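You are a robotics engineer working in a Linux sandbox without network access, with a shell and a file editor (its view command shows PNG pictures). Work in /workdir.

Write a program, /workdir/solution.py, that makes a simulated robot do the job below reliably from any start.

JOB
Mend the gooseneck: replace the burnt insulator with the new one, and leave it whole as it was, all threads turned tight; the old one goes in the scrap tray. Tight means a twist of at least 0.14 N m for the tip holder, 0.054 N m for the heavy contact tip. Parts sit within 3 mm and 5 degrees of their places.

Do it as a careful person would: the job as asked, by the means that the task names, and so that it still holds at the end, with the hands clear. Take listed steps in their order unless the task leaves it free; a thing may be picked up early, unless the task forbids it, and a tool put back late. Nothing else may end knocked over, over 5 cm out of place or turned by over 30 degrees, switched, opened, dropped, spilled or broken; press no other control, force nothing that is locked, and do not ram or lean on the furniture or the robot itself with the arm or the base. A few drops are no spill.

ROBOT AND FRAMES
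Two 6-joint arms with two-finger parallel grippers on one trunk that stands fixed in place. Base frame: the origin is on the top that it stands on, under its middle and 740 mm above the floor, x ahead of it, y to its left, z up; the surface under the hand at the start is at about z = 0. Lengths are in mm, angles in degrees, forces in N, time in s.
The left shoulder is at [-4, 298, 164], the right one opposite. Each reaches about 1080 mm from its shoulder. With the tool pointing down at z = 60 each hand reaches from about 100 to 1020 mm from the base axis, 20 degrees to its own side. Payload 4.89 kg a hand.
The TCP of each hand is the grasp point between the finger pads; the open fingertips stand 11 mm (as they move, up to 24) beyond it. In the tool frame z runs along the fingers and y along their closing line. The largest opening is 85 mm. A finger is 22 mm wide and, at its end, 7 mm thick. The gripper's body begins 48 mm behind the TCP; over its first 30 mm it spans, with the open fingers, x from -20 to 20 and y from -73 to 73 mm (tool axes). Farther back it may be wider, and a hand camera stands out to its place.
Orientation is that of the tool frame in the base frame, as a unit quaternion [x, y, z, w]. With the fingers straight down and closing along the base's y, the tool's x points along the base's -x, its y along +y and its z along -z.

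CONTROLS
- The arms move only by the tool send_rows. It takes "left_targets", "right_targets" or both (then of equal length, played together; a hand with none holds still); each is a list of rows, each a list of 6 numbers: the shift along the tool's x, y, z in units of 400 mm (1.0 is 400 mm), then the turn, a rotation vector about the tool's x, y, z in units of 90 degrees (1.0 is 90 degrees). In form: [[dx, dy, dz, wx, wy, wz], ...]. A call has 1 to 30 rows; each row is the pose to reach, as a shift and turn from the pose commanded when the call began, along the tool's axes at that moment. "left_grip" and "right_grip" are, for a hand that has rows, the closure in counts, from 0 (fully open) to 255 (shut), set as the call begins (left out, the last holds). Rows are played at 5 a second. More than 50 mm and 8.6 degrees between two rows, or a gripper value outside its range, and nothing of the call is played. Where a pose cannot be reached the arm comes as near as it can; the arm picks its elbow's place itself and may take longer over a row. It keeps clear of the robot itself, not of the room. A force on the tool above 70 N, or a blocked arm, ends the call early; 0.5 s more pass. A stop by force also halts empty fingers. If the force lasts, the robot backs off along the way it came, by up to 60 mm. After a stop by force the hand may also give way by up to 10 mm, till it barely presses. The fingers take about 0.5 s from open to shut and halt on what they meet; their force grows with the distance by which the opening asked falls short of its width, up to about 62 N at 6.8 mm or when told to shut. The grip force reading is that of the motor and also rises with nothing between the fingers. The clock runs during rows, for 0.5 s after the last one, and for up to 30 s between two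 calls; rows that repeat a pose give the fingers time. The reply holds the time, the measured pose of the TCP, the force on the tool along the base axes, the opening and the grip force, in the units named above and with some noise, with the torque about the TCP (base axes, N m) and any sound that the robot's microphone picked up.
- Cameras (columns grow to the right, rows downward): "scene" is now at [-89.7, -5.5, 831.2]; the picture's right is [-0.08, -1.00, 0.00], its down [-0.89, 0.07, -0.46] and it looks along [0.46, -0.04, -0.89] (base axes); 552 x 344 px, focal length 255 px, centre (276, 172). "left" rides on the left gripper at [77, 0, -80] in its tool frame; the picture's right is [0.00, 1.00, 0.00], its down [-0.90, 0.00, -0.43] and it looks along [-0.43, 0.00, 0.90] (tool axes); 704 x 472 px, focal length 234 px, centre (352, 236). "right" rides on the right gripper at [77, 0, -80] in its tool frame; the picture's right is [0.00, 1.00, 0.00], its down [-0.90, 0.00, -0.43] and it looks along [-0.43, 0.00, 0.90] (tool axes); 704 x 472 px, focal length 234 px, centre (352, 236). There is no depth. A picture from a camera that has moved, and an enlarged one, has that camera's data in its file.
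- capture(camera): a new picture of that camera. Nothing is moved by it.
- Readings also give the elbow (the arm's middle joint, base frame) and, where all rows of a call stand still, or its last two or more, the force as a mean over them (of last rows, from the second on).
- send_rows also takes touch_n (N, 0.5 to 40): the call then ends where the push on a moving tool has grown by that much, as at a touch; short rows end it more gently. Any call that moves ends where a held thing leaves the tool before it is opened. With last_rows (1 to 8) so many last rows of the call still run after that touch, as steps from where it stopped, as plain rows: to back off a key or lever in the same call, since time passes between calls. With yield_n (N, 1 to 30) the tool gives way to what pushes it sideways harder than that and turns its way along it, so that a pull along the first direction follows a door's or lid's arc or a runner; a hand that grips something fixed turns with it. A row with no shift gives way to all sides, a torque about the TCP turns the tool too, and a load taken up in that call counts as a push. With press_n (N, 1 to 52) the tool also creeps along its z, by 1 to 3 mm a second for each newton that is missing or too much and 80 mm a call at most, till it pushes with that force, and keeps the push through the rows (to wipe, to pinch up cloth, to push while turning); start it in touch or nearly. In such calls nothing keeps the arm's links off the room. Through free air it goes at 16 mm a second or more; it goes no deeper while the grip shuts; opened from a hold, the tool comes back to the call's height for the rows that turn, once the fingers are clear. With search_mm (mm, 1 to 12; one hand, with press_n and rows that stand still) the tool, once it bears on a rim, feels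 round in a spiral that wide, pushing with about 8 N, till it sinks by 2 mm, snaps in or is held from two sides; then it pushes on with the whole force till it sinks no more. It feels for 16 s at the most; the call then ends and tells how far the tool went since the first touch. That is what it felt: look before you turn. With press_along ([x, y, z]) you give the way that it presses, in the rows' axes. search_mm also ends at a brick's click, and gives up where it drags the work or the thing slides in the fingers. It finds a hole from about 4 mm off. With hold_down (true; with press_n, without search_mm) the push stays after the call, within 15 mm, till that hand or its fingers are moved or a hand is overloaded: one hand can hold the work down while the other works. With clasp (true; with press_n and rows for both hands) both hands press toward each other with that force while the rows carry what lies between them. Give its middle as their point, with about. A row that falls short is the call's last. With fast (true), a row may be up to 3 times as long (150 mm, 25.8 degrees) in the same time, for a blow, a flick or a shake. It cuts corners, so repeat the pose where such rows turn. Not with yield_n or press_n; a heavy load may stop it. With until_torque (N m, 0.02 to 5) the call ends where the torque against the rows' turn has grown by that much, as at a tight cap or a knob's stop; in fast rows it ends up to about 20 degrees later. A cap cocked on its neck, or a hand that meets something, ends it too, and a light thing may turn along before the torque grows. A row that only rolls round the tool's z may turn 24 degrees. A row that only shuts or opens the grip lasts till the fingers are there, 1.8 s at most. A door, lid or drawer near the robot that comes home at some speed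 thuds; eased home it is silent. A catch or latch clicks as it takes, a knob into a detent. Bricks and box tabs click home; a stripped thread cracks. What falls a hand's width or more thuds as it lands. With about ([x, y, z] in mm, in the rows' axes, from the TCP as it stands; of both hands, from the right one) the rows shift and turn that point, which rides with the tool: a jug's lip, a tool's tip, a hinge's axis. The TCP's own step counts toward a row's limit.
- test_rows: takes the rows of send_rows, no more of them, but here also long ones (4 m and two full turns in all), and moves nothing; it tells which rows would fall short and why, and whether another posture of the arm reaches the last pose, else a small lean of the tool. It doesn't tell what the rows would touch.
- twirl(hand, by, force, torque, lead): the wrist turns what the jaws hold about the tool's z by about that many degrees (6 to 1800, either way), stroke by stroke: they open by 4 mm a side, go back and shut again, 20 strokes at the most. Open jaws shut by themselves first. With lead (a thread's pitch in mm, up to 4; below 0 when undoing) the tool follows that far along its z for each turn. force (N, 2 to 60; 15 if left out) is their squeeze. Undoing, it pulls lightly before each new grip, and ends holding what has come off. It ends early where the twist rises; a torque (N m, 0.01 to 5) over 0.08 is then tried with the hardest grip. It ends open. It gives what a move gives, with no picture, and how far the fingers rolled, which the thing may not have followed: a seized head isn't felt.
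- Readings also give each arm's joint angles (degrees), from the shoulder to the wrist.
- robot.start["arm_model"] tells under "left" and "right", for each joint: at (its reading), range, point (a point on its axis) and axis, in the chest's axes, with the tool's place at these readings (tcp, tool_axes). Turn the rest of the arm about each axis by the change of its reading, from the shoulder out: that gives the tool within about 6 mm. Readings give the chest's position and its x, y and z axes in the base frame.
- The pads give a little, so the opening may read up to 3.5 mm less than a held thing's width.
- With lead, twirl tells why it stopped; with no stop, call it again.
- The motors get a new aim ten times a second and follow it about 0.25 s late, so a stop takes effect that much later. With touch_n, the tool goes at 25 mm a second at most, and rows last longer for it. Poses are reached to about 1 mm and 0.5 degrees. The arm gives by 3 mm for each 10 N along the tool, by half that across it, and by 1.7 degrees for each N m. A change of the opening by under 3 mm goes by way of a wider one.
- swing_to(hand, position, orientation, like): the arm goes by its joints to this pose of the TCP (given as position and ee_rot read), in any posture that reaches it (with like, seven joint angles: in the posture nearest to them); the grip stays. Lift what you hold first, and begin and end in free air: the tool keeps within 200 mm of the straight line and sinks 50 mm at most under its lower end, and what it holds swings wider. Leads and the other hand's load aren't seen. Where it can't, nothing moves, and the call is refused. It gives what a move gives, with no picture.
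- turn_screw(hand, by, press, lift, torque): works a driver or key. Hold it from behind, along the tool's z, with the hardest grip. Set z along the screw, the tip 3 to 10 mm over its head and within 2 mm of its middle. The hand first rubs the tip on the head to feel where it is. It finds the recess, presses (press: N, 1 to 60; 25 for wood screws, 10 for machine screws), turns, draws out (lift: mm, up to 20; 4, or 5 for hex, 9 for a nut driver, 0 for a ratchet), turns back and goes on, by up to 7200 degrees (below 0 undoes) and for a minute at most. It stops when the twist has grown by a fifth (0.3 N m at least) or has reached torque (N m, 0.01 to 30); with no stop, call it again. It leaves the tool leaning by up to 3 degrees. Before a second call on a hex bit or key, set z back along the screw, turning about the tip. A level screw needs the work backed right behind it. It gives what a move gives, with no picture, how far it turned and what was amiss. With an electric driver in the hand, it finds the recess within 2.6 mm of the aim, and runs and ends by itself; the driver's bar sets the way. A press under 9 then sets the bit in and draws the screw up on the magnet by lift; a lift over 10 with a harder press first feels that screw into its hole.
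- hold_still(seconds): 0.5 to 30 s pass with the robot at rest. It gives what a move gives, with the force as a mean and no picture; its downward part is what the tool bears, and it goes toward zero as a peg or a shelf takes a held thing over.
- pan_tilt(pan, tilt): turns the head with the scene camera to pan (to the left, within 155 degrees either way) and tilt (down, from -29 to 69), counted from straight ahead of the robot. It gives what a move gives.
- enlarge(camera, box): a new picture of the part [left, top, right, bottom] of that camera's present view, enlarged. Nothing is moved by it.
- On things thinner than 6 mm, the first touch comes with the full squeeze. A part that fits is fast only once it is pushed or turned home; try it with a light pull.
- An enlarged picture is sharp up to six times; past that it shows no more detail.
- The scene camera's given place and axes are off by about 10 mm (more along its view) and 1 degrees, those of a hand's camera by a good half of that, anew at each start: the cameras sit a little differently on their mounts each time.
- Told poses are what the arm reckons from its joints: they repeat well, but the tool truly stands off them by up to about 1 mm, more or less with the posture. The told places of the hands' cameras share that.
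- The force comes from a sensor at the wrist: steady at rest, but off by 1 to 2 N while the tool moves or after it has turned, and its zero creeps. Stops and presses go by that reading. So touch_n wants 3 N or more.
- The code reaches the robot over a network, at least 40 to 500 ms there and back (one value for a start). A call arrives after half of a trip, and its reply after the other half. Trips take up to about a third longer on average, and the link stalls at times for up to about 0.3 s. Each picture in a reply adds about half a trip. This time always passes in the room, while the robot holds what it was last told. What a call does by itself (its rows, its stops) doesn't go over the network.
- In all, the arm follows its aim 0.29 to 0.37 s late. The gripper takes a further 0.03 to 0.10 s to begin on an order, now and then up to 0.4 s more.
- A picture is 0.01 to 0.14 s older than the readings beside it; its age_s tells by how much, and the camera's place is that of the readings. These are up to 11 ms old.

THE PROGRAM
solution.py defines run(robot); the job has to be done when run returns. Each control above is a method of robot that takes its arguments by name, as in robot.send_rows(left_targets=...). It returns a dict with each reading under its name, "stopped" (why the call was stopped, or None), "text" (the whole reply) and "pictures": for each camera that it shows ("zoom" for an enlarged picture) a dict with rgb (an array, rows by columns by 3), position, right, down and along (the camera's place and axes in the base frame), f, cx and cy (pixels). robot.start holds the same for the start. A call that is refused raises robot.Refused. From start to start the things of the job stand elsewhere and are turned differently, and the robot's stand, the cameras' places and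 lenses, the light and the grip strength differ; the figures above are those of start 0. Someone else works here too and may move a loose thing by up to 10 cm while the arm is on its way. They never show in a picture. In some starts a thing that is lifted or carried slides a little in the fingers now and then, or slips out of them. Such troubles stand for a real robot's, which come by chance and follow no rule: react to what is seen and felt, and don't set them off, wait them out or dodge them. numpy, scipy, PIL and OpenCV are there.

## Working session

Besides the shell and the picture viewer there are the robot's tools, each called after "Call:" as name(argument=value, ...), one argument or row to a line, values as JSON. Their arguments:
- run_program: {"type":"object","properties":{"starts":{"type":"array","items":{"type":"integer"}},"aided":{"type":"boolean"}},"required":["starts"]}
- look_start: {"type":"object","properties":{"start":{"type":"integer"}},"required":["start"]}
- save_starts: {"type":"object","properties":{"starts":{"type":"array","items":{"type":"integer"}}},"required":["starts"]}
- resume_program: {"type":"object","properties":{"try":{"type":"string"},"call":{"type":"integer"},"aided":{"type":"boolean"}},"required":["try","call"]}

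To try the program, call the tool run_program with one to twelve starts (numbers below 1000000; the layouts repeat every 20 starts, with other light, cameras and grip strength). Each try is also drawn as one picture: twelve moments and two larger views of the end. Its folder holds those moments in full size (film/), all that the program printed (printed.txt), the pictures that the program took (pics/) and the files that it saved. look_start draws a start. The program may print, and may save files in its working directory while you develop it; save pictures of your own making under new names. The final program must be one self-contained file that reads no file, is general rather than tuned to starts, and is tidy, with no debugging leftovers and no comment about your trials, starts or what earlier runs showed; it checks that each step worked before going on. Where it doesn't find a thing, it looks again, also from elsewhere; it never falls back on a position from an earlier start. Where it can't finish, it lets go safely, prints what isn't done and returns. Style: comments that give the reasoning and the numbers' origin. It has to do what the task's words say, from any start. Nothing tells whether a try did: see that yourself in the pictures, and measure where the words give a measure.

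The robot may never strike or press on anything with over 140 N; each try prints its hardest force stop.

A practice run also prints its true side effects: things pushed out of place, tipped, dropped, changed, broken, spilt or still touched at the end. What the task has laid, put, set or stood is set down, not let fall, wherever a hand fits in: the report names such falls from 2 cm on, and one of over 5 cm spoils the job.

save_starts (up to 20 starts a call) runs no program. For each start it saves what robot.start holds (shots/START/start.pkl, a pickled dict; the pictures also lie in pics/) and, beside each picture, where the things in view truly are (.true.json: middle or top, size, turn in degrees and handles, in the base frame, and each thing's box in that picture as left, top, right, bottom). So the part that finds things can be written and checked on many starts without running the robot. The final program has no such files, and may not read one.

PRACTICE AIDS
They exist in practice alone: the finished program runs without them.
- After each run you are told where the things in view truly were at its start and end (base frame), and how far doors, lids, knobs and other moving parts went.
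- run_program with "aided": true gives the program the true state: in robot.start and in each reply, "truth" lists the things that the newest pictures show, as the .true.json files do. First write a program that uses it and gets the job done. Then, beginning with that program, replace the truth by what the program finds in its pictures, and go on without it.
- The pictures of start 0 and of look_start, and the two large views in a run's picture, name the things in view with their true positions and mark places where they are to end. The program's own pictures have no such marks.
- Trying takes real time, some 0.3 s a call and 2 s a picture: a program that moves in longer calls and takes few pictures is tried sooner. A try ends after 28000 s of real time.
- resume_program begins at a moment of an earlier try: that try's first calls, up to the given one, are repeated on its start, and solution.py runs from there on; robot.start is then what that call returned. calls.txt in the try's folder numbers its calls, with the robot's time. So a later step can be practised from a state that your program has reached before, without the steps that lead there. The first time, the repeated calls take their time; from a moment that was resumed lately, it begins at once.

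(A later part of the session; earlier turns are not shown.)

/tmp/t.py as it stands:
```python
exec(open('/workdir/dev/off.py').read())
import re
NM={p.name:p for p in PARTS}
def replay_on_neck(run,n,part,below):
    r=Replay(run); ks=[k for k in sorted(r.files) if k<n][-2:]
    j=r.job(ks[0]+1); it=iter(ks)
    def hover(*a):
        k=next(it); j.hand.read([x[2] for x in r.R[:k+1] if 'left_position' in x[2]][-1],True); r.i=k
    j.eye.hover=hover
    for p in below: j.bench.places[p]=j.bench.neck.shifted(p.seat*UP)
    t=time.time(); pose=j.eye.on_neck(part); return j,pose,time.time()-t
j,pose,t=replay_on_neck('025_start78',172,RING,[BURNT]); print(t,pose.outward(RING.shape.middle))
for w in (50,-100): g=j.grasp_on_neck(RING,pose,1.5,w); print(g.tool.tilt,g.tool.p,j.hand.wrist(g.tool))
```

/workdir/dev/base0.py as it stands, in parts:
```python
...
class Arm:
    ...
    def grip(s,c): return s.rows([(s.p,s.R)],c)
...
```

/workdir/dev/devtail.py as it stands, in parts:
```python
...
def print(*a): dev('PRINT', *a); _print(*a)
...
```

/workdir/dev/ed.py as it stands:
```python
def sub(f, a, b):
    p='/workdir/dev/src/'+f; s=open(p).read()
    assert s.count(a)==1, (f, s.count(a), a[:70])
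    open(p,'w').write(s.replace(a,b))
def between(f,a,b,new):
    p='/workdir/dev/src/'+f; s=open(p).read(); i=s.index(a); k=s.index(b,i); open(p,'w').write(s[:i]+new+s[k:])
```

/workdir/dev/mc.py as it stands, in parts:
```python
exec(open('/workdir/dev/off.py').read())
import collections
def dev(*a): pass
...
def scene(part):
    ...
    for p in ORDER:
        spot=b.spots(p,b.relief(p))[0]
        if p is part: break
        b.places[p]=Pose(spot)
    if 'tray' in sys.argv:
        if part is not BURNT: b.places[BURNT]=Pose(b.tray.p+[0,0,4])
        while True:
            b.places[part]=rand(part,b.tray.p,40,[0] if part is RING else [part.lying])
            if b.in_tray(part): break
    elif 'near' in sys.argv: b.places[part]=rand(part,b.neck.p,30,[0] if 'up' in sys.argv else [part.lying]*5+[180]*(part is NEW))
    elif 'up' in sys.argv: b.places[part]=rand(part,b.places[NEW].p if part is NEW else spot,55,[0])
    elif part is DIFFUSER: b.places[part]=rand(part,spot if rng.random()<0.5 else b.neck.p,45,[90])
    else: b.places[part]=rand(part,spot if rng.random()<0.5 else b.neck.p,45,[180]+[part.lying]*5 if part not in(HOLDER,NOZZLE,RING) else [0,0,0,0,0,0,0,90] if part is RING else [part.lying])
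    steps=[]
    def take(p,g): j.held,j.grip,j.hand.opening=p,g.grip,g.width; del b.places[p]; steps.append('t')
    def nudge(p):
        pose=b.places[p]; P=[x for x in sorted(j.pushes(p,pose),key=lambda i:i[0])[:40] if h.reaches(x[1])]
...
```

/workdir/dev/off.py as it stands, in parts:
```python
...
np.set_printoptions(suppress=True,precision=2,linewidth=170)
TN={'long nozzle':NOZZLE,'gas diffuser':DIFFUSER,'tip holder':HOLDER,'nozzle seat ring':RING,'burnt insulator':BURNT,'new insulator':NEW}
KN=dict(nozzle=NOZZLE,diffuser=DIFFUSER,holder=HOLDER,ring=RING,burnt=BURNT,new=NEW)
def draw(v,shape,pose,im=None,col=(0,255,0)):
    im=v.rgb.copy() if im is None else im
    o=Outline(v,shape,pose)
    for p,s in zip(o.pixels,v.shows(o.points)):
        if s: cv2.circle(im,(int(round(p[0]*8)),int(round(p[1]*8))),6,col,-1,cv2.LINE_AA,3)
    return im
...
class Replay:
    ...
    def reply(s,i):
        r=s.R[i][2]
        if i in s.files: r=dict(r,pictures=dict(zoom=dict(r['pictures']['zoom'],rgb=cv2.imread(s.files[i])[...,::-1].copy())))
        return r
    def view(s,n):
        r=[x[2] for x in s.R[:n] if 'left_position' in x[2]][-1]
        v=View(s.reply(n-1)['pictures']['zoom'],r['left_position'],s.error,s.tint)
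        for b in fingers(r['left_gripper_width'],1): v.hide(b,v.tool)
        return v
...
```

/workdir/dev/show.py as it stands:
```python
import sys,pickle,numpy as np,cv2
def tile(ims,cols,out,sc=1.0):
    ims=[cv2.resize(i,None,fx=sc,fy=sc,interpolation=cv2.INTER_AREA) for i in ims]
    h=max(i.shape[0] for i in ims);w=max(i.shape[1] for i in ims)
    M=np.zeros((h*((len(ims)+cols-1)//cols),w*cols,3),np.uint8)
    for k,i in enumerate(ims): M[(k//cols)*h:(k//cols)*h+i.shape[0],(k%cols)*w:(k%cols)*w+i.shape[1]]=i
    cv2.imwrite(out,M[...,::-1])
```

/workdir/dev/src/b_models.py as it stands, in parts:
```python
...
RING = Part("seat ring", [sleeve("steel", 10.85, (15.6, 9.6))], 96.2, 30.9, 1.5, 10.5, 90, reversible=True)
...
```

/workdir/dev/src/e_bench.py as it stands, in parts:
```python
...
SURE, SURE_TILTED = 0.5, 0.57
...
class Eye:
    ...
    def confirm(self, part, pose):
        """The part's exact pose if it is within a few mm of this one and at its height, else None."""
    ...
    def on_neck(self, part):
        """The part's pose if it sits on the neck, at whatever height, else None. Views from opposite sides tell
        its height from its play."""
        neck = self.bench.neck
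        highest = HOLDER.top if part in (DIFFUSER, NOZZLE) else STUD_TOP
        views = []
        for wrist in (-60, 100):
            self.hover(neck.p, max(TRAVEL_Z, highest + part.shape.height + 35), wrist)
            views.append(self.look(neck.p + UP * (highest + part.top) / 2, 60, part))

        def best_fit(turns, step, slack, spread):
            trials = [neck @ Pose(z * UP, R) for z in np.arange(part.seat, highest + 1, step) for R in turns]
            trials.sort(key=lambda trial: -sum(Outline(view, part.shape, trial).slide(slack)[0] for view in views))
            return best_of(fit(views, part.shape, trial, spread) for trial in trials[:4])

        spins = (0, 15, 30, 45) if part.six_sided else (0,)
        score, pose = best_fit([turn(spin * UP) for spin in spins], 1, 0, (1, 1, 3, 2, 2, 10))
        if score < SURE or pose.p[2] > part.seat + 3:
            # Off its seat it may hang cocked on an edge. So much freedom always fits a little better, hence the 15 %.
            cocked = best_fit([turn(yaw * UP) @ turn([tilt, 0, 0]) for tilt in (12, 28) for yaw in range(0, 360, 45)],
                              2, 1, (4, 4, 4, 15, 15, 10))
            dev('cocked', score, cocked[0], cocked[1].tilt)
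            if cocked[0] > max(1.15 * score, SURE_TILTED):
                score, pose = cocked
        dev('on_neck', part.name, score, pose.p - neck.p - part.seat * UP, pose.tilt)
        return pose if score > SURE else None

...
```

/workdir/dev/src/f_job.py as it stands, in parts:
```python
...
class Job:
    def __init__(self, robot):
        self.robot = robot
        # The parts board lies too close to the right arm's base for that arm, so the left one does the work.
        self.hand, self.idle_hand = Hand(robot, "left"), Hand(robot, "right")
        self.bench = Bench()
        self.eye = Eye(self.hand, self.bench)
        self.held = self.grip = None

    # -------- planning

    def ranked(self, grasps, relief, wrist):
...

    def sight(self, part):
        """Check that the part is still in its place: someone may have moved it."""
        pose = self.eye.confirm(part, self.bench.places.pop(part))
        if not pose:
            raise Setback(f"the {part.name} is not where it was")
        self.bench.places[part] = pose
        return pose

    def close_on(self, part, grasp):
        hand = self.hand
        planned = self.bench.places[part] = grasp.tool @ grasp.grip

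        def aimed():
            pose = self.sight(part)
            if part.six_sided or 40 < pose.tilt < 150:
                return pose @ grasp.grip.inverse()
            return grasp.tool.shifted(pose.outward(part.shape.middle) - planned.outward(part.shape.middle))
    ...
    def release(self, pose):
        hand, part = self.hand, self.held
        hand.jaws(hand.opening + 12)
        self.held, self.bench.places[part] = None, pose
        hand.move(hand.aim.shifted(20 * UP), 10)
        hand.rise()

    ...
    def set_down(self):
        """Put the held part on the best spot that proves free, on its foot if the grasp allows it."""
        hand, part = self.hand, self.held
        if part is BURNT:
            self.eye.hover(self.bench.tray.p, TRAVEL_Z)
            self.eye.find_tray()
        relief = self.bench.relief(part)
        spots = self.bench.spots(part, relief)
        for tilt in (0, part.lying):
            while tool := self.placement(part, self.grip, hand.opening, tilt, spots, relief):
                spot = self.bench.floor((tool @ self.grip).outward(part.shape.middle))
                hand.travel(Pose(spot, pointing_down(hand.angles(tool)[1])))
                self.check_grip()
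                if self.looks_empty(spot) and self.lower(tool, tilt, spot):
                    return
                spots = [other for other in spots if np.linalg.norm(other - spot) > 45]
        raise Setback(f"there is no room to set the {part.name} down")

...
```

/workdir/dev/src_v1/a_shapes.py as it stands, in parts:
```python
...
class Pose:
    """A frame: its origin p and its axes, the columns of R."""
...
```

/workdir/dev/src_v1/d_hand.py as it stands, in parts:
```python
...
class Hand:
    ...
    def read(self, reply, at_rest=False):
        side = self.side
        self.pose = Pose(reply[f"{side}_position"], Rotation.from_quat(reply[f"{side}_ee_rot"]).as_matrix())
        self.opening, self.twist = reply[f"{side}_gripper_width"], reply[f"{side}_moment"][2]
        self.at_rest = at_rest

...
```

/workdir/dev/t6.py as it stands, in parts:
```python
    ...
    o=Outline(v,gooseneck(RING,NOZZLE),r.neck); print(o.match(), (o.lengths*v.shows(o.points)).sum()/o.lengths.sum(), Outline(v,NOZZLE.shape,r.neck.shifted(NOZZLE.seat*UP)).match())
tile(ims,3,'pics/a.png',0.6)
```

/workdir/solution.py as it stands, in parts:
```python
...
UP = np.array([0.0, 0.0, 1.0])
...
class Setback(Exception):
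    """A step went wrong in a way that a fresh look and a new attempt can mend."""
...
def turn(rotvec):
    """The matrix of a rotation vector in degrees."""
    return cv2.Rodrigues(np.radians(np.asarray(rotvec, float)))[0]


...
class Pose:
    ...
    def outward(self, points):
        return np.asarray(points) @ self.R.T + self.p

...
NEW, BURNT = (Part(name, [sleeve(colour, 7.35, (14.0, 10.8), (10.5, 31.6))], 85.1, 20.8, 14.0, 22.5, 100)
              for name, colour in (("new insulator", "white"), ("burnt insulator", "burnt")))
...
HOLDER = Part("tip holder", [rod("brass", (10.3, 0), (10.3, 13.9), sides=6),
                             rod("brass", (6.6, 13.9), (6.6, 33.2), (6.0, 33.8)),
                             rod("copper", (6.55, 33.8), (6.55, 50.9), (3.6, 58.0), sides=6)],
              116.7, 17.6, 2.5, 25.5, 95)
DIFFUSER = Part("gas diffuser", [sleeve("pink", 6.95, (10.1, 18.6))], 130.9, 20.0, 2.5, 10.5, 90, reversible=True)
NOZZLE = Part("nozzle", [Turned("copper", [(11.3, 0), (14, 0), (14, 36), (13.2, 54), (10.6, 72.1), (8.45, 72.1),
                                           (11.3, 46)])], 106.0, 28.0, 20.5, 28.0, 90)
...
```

```bash
cd /workdir && echo == 78; awk '/TESTDROP/{f=1} f' runs/026_start78/log.txt | head -20 | cut -c1-150; echo == 86;  awk '/STEP put on the seat/{f=1} f' runs/026_start86/log.txt | head -22 | cut -c1-190; echo == 89;  awk '/TESTDROP seat/{f=1} f' runs/026_start89/log.txt | grep -E "seat ring" | head -28 | cut -c1-170; echo == 80; grep -B8 -A12 "missed" runs/026_start80/log.txt | cut -c1-170
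```

```text
== 78
[55 94s] TESTDROP nozzle lift 75 [ 248.1 -101.   225.9]
[58 98s] PRINT Setback: test drop nozzle
[67 116s] cocked 0.53 0.43 12.99
[67 116s] on_neck nozzle 0.53 [-0.91 -1.38  3.17] 2.63   T[248.0, -100.0, 155.0] 5
[72 127s] confirm nozzle 0.45 [ 2.8  -0.12  0.  ]   T[248.0, -100.0, 155.0] 5
[72 127s] PRINT Setback: the nozzle is not where it was
[81 145s] on_neck nozzle 0.51 [-0.25  0.39 -4.28] 1.00   T[248.0, -100.0, 155.0] 5
[86 154s] confirm nozzle 0.53 [ 5.87 -0.56  0.  ]   T[248.0, -100.0, 155.0] 5
[90 162s] confirm nozzle 0.48 [-5.26  0.    0.  ]   T[248.0, -100.0, 155.0] 5
[90 162s] PRINT Setback: the nozzle is not where it was
[100 182s] on_neck nozzle 0.50 [-0.41  0.87 -4.82] 0.33   T[248.0, -100.0, 155.0] 5
[105 190s] confirm nozzle 0.50 [ 5.4  -0.94  0.  ]   T[248.0, -100.0, 155.0] 5
[109 197s] confirm nozzle 0.42 [-7.09  0.43  0.  ]   T[248.0, -100.0, 155.0] 5
[109 197s] PRINT Setback: the nozzle is not where it was
[119 217s] cocked 0.50 0.42 11.06
[119 217s] on_neck nozzle 0.50 [-0.43  0.93 -4.26] 0.31   T[248.0, -100.0, 155.0] 5
[122 225s] flat red 0.82 [250.02  40.16   0.  ]
[123 225s] flat dark 0.97 [ 274.93 -249.77    0.  ]
[129 229s] lead nozzle 0.69 [ 280.27 -101.74   43.85] 177.88   T[248.0, -100.0, 155.0] 5
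[138 249s] examine nozzle 0.13 [274.83 -92.55  14.47] 66.26   T[248.0, -100.0, 155.0] 5
== 86
[353 546s] STEP put on the seat ring
[359 554s] confirm seat ring 0.87 [ 0.59 -0.1   0.  ]   T[390.0, 20.0, 5.0] 0
[363 559s] confirm seat ring 0.90 [0.18 0.16 0.  ]   T[390.0, 20.0, 5.0] 0
[365 562s] closed seat ring 30.80 [-0.8   0.15 -0.16] 45.62 [ 0.  0. -1.] 0.00 46.90 [-0.    0.   25.17]
[369 569s] TESTDROP seat ring over [297.7 -49.7 155.5]
[372 573s] PRINT Setback: test drop seat ring
[381 589s] cocked 0.41 0.79 33.64
[381 589s] on_neck seat ring 0.79 [-0.44  0.03 16.59] 33.64   T[297.0, -49.0, 117.0] 34
[386 597s] confirm seat ring 0.92 [-0.08 -0.05  0.  ]   T[297.0, -49.0, 117.0] 34
[390 602s] confirm seat ring 0.90 [-0.03  0.19  0.  ]   T[297.0, -49.0, 117.0] 34
[392 606s] closed seat ring 30.80 [-0.07 -0.36  0.2 ] 18.94 [ 0.55  0.   -0.83] 0.00 46.90 [-0.83  0.   24.92]
[399 616s] in_hand seat ring 0.94 0.94 [ 0.05 -0.02 -0.4  33.72] [ 0.17 -0.01 -0.62 34.05]   T[300.0, -50.0, 156.0] 0
[399 616s] PRINT Setback: the seat ring has shifted in the fingers
[401 620s] PRINT Setback: there is no room to set the seat ring down
[402 623s] PRINT Setback: there is no room to set the seat ring down
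[402 623s] PRINT Setback: there is no room to set the seat ring down
[402 623s] PRINT Setback: there is no room to set the seat ring down
[402 623s] PRINT Setback: there is no room to set the seat ring down
[402 623s] PRINT Setback: there is no room to set the seat ring down
[402 623s] PRINT Stopped: one step went wrong again and again. Not done: put on the seat ring; put on the tip holder; tighten the contact tip; put on the gas diffuser; put on the nozzle; see
[402 623s] PRINT Setback: there is no room to set the seat ring down
[402 623s] PRINT Setback: there is no room to set the seat ring down
== 89
[232 339s] TESTDROP seat ring lift 39 [ 300.1 -146.   160.7]
[235 343s] PRINT Setback: test drop seat ring
[244 358s] on_neck seat ring 0.24 [-0.31 -0.14 10.51] 1.64   T[273.0, -76.0, 5.0] 0
[254 366s] lead seat ring 0.97 [274.52 -74.42   4.8 ] 8.36   T[273.0, -76.0, 5.0] 0
[263 379s] examine seat ring 0.92 [273.66 -75.09   4.8 ] 0.00   T[273.0, -76.0, 5.0] 0
[353 508s] STEP put on the seat ring
[359 518s] confirm seat ring 0.50 [-0.45 -0.03  0.  ]   T[273.0, -76.0, 5.0] 0
[359 518s] PRINT Setback: the seat ring is not where it was
[369 533s] on_neck seat ring 0.35 [-0.12  0.34  8.79] 0.69   T[273.0, -76.0, 5.0] 0
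[379 541s] lead seat ring 0.95 [274.74 -75.02   4.8 ] 7.88   T[273.0, -76.0, 5.0] 0
[388 554s] examine seat ring 0.91 [273.78 -75.07   4.8 ] 0.00   T[273.0, -76.0, 5.0] 0
[395 565s] confirm seat ring 0.47 [-0.47 -0.24  0.  ]   T[273.0, -76.0, 5.0] 0
[395 565s] PRINT Setback: the seat ring is not where it was
[405 580s] on_neck seat ring 0.35 [0.02 0.32 8.52] 0.82   T[273.0, -76.0, 5.0] 0
[415 588s] lead seat ring 0.95 [274.79 -75.19   4.8 ] 7.94   T[273.0, -76.0, 5.0] 0
[424 601s] examine seat ring 0.87 [273.74 -75.19   4.8 ] 0.00   T[273.0, -76.0, 5.0] 0
[431 612s] confirm seat ring 0.47 [-0.52 -0.11  0.  ]   T[273.0, -76.0, 5.0] 0
[431 612s] PRINT Setback: the seat ring is not where it was
[441 626s] on_neck seat ring 0.34 [-0.08  0.36  8.72] 0.38   T[273.0, -76.0, 5.0] 0
[451 634s] lead seat ring 0.96 [274.74 -76.03   4.8 ] 8.22   T[273.0, -76.0, 5.0] 0
[460 647s] examine seat ring 0.89 [273.73 -75.19   4.8 ] 0.00   T[273.0, -76.0, 5.0] 0
[467 657s] confirm seat ring 0.45 [-0.26 -0.12  0.  ]   T[273.0, -76.0, 5.0] 0
[467 657s] PRINT Setback: the seat ring is not where it was
[477 672s] on_neck seat ring 0.34 [-0.54 -0.91 -0.2 ] 1.19   T[273.0, -76.0, 5.0] 0
[487 680s] lead seat ring 0.96 [274.88 -75.05   4.8 ] 8.04   T[273.0, -76.0, 5.0] 0
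[496 693s] examine seat ring 0.91 [273.81 -75.09   4.8 ] 0.00   T[273.0, -76.0, 5.0] 0
[503 702s] confirm seat ring 0.51 [-0.46 -0.07  0.  ]   T[273.0, -76.0, 5.0] 0
[507 707s] confirm seat ring 0.42 [-0.07 -0.33  0.  ]   T[273.0, -76.0, 5.0] 0
== 80
[350 531s] in_hand new insulator 0.66 0.67 [ 0.03 -0.03 -0.04  0.13] [-0.07 -0.    0.04  0.01]   T[300.0, -100.0, 167.0] 0
[353 535s] entry new insulator [-0.48  0.59  2.34] [ 0.72 -0.45 -0.2 ]
[354 541s] peck new insulator 0.14 [ 0.12 -0.01 85.24]
[363 556s] on_neck new insulator 0.80 [ 0.25 -0.07  0.28] 0.10   T[300.0, -100.0, 101.0] 0
[363 556s] STEP put on the seat ring
[433 578s] confirm seat ring 0.67 [-1.97  2.27  0.  ]   T[218.0, -38.0, 16.0] 90
[437 584s] confirm seat ring 0.76 [ 0.09 -0.12  0.  ]   T[218.0, -38.0, 16.0] 90
[439 587s] closed seat ring 0.00 [0.11 1.   0.2 ] 73.25 [-0.64  0.   -0.77] 50.02 39.20 [ 8.28  0.   30.43]
[439 587s] PRINT Setback: the fingers missed the seat ring
[450 608s] cocked 0.34 0.41 23.10
[450 608s] on_neck seat ring 0.34 [-0.38  0.04 -1.72] 0.28   T[207.0, -48.0, 15.0] 90
[453 613s] flat red 0.69 [302.99  41.11   0.  ]
[454 613s] flat dark 0.90 [ 325.47 -249.94    0.  ]
[460 617s] lead seat ring 0.52 [336.92 258.22  15.6 ] 88.05   T[207.0, -48.0, 15.0] 90
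[469 631s] examine seat ring 0.37 [347.19 262.53 -14.49] 87.63   T[207.0, -48.0, 15.0] 90
[470 631s] lead seat ring 0.52 [208.41 -47.96  15.6 ] 89.13   T[207.0, -48.0, 15.0] 90
[480 648s] examine seat ring 0.66 [207.68 -48.42  15.19] 89.69   T[207.0, -48.0, 15.0] 90
[489 666s] confirm seat ring 0.53 [-0.71  0.56  0.  ]   T[207.0, -48.0, 15.0] 90
[493 671s] confirm seat ring 0.53 [-0.03 -0.17  0.  ]   T[207.0, -48.0, 15.0] 90
[495 674s] closed seat ring 30.80 [ 0.93  0.12 -0.12] 24.45 [1. 0. 0.] 20.00 39.20 [-10.5    0.    17.67]
[505 687s] in_hand seat ring 0.55 0.61 [-0.4   0.04 -0.03 90.2 ] [-0.76 -0.    0.26 90.5 ]   T[220.0, -39.0, 46.0] 90
```

```bash
cd /workdir && cat > /tmp/v.py <<'EOF'
exec(open('/workdir/dev/off.py').read())
ims=[]
r=Replay('026_start78')
ks=[k for k in sorted(r.files) if 58<k<73]
t=[t for t in r.R[ks[0]][2]['truth'] if t['name']=='long nozzle']; print(t)
ims+=[r.reply(k)['pictures']['zoom']['rgb'] for k in ks]
r=Replay('026_start89')
for n in (388,395,507):
    k=max(i for i in r.files if i<n); v=r.view(k+1); ims.append(draw(v,RING.shape,Pose([273.4,-75.3,0])) if n==507 else v.rgb)
tile(ims,2,'pics/a.png',0.85)
EOF
python /tmp/v.py
```

```text
[{'name': 'long nozzle', 'centre': [248.0, -100.0, 155.0], 'size': [28.0, 28.0, 72.0], 'yaw': -87.0, 'tilt': 5, 'foot_top_z': [118.0, 192.0]}]
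```

View /workdir/pics/a.png

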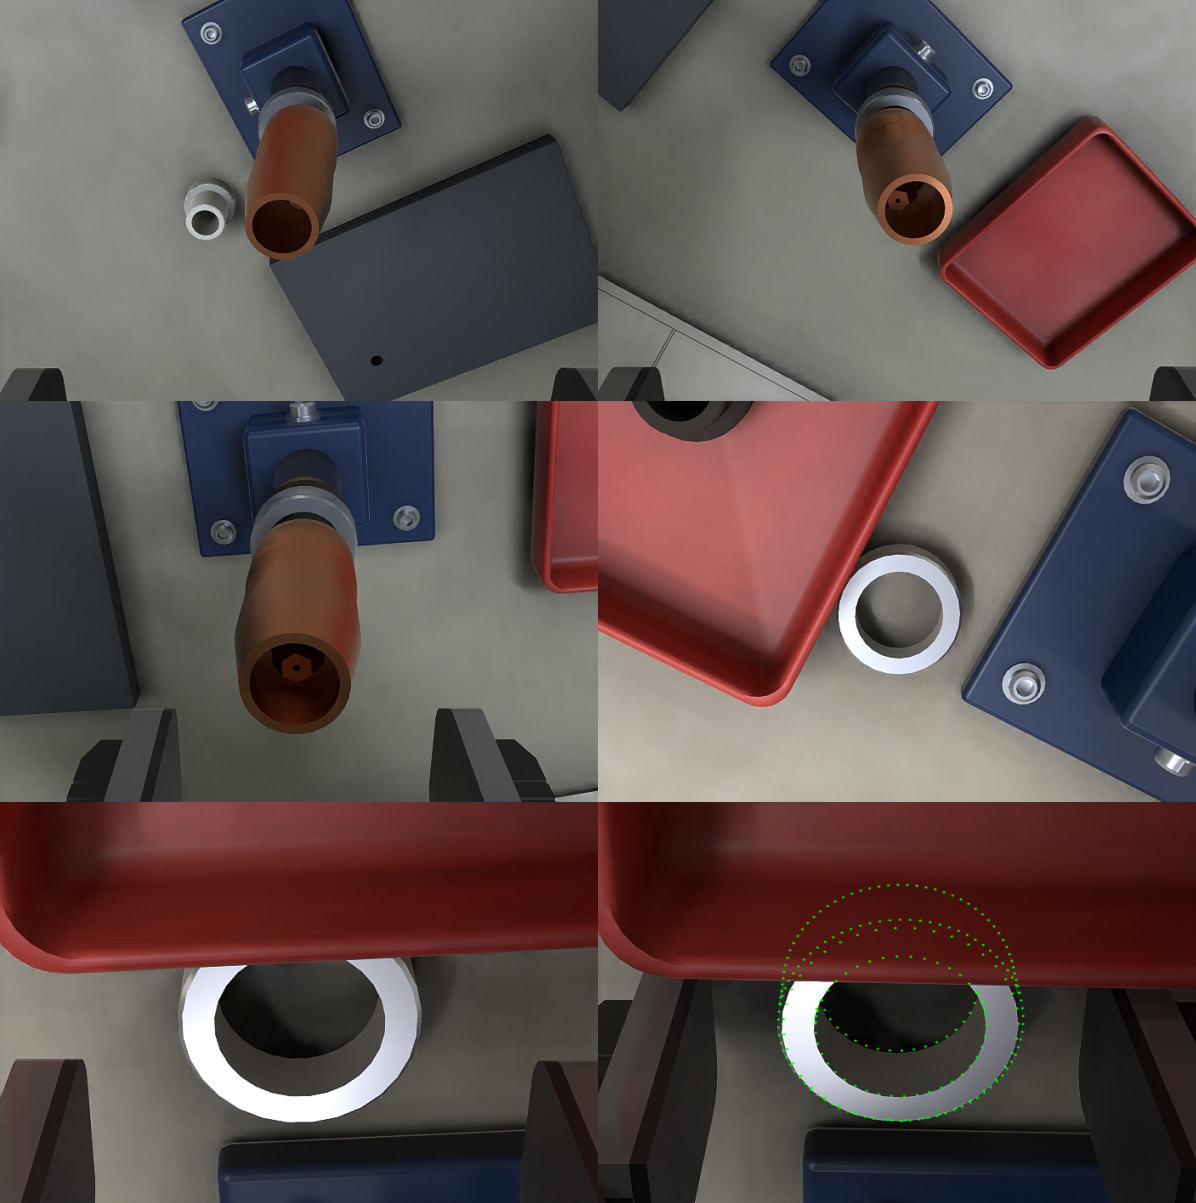

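```bash
cd /workdir && cat > /tmp/e.py <<'EOF'
exec(open('/workdir/dev/ed.py').read())
between('e_bench.py','        if score < SURE or pose.p[2] > part.seat + 3:',"            dev('cocked'",'''        if score < SURE_TILTED or abs(pose.p[2] - part.seat) > 2:
            # Off its seat it may hang cocked on an edge, with its top up to 10 mm aside.
            tilts = np.degrees(np.arctan2([2.5, 5.5, 10], part.shape.height))
            cocked = best_fit([turn(yaw * UP) @ turn([tilt, 0, 0]) for tilt in tilts for yaw in range(0, 360, 30)],
                              2, 1, (4, 4, 4, 15, 15, 10))
''')
sub('e_bench.py','''            if cocked[0] > max(''','''            # So much freedom always fits a little better.
            if cocked[0] > max(''')
between('f_job.py','    def sight(self, part):','    def close_on(','''    def sight(self, part):
        """Check that the part is still in its place: someone may have moved it. One that a search has found again
        just where it was missed is merely hard to make out from here."""
        known = self.bench.places.pop(part)
        pose = self.eye.confirm(part, known)
        middle = known.outward(part.shape.middle)
        if not pose and np.linalg.norm(middle - self.missed_at.get(part, np.inf)) > 2:
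            self.missed_at[part] = middle
            raise Setback(f"the {part.name} is not where it was")
        self.bench.places[part] = pose or known
        return pose or known

''')
sub('f_job.py','''        self.held = self.grip = None

''','''        self.held = self.grip = None
        self.missed_at = {}

''')
sub('f_job.py','''        self.held, self.bench.places[part] = None, pose
''','''        self.held, self.bench.places[part] = None, pose
        self.missed_at.pop(part, None)
''')
sub('f_job.py','''        """Put the held part on the best spot that proves free, on its foot if the grasp allows it."""
''','''        """Put the held part on the best spot that proves free: on its foot if the grasp allows it, else on its side
        or, failing that, as it hangs from the upright hand."""
''')
sub('f_job.py','''        for tilt in (0, part.lying):
            while tool''','''        for tilt in (0, part.lying, 180 - self.grip.tilt):
            while tool''')
EOF
python /tmp/e.py; sed -i 's/b.in_tray(part)/b.in_tray(part,b.places[part])/' dev/mc.py
cat >> /tmp/t.py <<'EOF'
for n in (67,81,100,119):
    j,pose,t=replay_on_neck('026_start78',n,NOZZLE,[BURNT,RING,HOLDER,DIFFUSER]); print(t,pose and pose.outward(NOZZLE.shape.middle))
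j,pose,t=replay_on_neck('026_start86',381,RING,[NEW])
j,pose,t=replay_on_neck('026_start80',450,RING,[NEW])
j,pose,t=replay_on_neck('026_start89',405,RING,[NEW])
EOF
python /tmp/t.py; grep -h -B1 "on_neck" runs/026_*/log.txt | grep -A1 cocked | grep on_neck | awk '{for(i=4;i<8;i++) if ($i ~ /^0\.[0-9]+$/ && $i>0.45) {print; break}}' | cut -c1-130; python dev/build.py final; awk 'length>120{print FILENAME": "FNR": "length": "$0}' solution.py; python dev/lint.py; timeout 400 python dev/mc.py 1 6 v tray ring diffuser
```

```text
cocked 0.53 0.91 29.57
on_neck seat ring 0.91 [-0.04  0.11 16.51] 29.57
2.0564169883728027 [ 249.38 -101.85  116.88]
180.0 [ 249.81 -100.28  137.68] 130.4755768043247
179.99999999999997 [ 249.81 -100.28  137.68] -49.52442319567539
cocked 0.53 0.90 5.44
on_neck nozzle 0.90 [ 1.27  0.31 12.71] 5.44
5.182170152664185 [247.79 -99.38 154.6 ]
cocked 0.51 0.90 5.44
on_neck nozzle 0.90 [ 1.02  0.18 12.8 ] 5.44
4.592435598373413 [247.54 -99.52 154.68]
cocked 0.50 0.90 5.44
on_neck nozzle 0.90 [ 1.02  0.27 12.78] 5.44
3.809946298599243 [247.55 -99.42 154.67]
cocked 0.51 0.90 5.40
on_neck nozzle 0.90 [ 1.    0.37 12.8 ] 5.40
4.075139284133911 [247.55 -99.29 154.69]
cocked 0.40 0.79 33.69
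on_neck seat ring 0.79 [-0.44  0.02 16.64] 33.69
cocked 0.35 0.40 17.69
on_neck seat ring 0.35 [-0.77 -0.59  1.1 ] 0.33
cocked 0.35 0.43 32.70
on_neck seat ring 0.35 [0.02 0.33 8.5 ] 0.75
[67 116s] on_neck nozzle 0.53 [-0.91 -1.38  3.17] 2.63   T[248.0, -100.0, 155.0] 5
[119 217s] on_neck nozzle 0.50 [-0.43  0.93 -4.26] 0.31   T[248.0, -100.0, 155.0] 5
[66 96s] on_neck nozzle 0.65 [0.51 0.49 6.43] 2.24   T[298.0, -100.0, 153.0] 3
[197 304s] on_neck tip holder 0.78 [-0.05 -0.08  4.45] 0.08   T[300.0, -100.0, 138.0] 0
[250 391s] on_neck seat ring 0.82 [ 0.06  0.48 16.62] 34.46   T[301.0, -97.0, 117.0] 34
[598 826s] on_neck tip holder 0.78 [ 0.2  -0.23  4.44] 0.03   T[300.0, -100.0, 138.0] 0
[66 115s] on_neck nozzle 0.59 [-0.16 -0.08 12.32] 2.16   T[302.0, -50.0, 155.0] 4
[66 98s] on_neck nozzle 0.51 [-0.76  0.48 13.  ] 0.97   T[298.0, -50.0, 156.0] 3
[66 99s] on_neck nozzle 0.52 [-0.54  0.44  4.92] 0.99   T[298.0, -50.0, 156.0] 4
[381 589s] on_neck seat ring 0.79 [-0.44  0.03 16.59] 33.64   T[297.0, -49.0, 117.0] 34
[66 93s] on_neck nozzle 0.72 [ 0.39 -0.98  5.15] 2.75   T[298.0, -150.0, 152.0] 4
1676 lines
never used __matmul__
seat ring {1: 5, 102: 1} 8.5s 8.0
   [ 300. -150.] [ 31. 112.  14.] [ 0.68 -0.74  0.  ] 221 iffuser would not
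gas diffuser {2: 1, 3: 2, 'fail': 1, 4: 2} 18.6s 67.5
```

```bash
cd /workdir && ls && ls dev && wc -l solution.py && cat dev/drop3.py && cat dev/drop2.py
```

```text
dev
pics
runs
shots
solution.py
start0
base0.py
build.py
cal.pkl
cal2.pkl
calls.py
devtail.py
dims.pkl
dims.py
dims2.py
drop.py
drop2.py
drop3.py
e1.py
e10.py
e2.py
e3.py
e4.py
e5.py
e6.py
e7.py
e8.py
e9.py
ed.py
final_v1.py
j.py
lint.py
mc.py
mont.py
moved.py
mz.py
off.py
p12.pkl
p19.pkl
pics.py
show.py
src
src_before_tidy
src_v1
t1.py
t2.py
t3.py
t4.py
t5.py
t6.py
t7.py
t8.py
t9.py
1676 solution.py


# ---- test: let parts fall back on the neck
_done = set(); _rng = []
def _r(self):
    if not _rng: _rng.append(np.random.default_rng(int(abs(sum(self.robot.start['pictures']['scene']['position'])) * 1000)))
    return _rng[0]
def _let(self, part, what):
    hand = self.hand
    dev('TESTDROP', part.name, what, hand.pose.p)
    hand.jaws(hand.opening + 10)
    hand.rise()
    hand.jaws(0)
    raise Setback(f'test drop {part.name}')
_take = Job.take
def _drop_take(self, part, grasp):
    hand, r = self.hand, _r(self)
    if (part, 0) in _done or not self.bench.on_axis(self.bench.places[part]): return _take(self, part, grasp)
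    _done.add((part, 0))
    self.close_on(part, grasp)
    if part is HOLDER: self.unscrew()
    self.held = part
    free = (HOLDER.top if part in (DIFFUSER, NOZZLE) else STUD_TOP) - part.seat
    h = r.uniform(15, free + 15)
    hand.move(hand.aim.shifted(15 * UP), 3)
    hand.move(hand.aim.shifted((h - 15) * UP), 10)
    if h > free + 2: hand.move(Pose(hand.aim.p + [*r.normal(0, 1.5, 2), 0], turn([*r.normal(0, 4, 2), 0]) @ hand.aim.R))
    _let(self, part, f'lift {h:.0f}')
Job.take = _drop_take
_slide = Job.slide_on
def _drop_slide_on(self, part):
    hand, r = self.hand, _r(self)
    first = (part, 1) not in _done
    _done.add((part, 1)); _done.add((part, 0))
    if not first or r.random() > 0.45: return _slide(self, part)
    entry = HOLDER.top if part in (DIFFUSER, NOZZLE) else STUD_TOP
    tool = Pose(self.bench.neck.p + [*r.normal(0, 1.5, 2), entry + r.uniform(3, 25)], self.eye.over(self.bench.neck.p, entry).R @ self.grip.R) @ self.grip.inverse()
    hand.travel(tool); hand.move(tool)
    _let(self, part, 'over')
Job.slide_on = _drop_slide_on


# ---- test: let one part fall in mid-carry, and one into the tray
_plan = {}; _rng = []
_slide = Job.slide_on
def _drop_slide_on(self, part):
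    hand = self.hand
    if not _rng:
        _rng.append(np.random.default_rng(int(abs(sum(self.robot.start['pictures']['scene']['position'])) * 1000)))
        a, b = [(NOZZLE, DIFFUSER, HOLDER, RING, NEW)[k] for k in _rng[0].permutation(5)[:2]]
        _plan.update({a: 'carry', b: 'tray'})
    r = _rng[0]
    mode = _plan.pop(part, None)
    if mode == 'carry':
        goal = self.eye.over(self.bench.neck.p, TRAVEL_Z)
        route = hand.route(hand.aim, goal, 10)
        hand.move(route[r.integers(len(route))])
    elif mode == 'tray':
        goal = self.eye.over(self.bench.tray.outward([r.choice([-34, 34]), r.uniform(-25, 25), 0]), 100)
        goal = Pose(goal.p, turn(turn(r.uniform(0, 360) * UP)[:, 0] * 20) @ goal.R)
        hand.travel(goal)
        hand.move(goal)
    if mode:
        dev('TESTDROP', part.name, mode, hand.pose.p)
        hand.jaws(hand.opening + 25)
        hand.rise()
        hand.jaws(0)
        raise Setback(f'test drop {part.name} {mode}')
    return _slide(self, part)
Job.slide_on = _drop_slide_on
```

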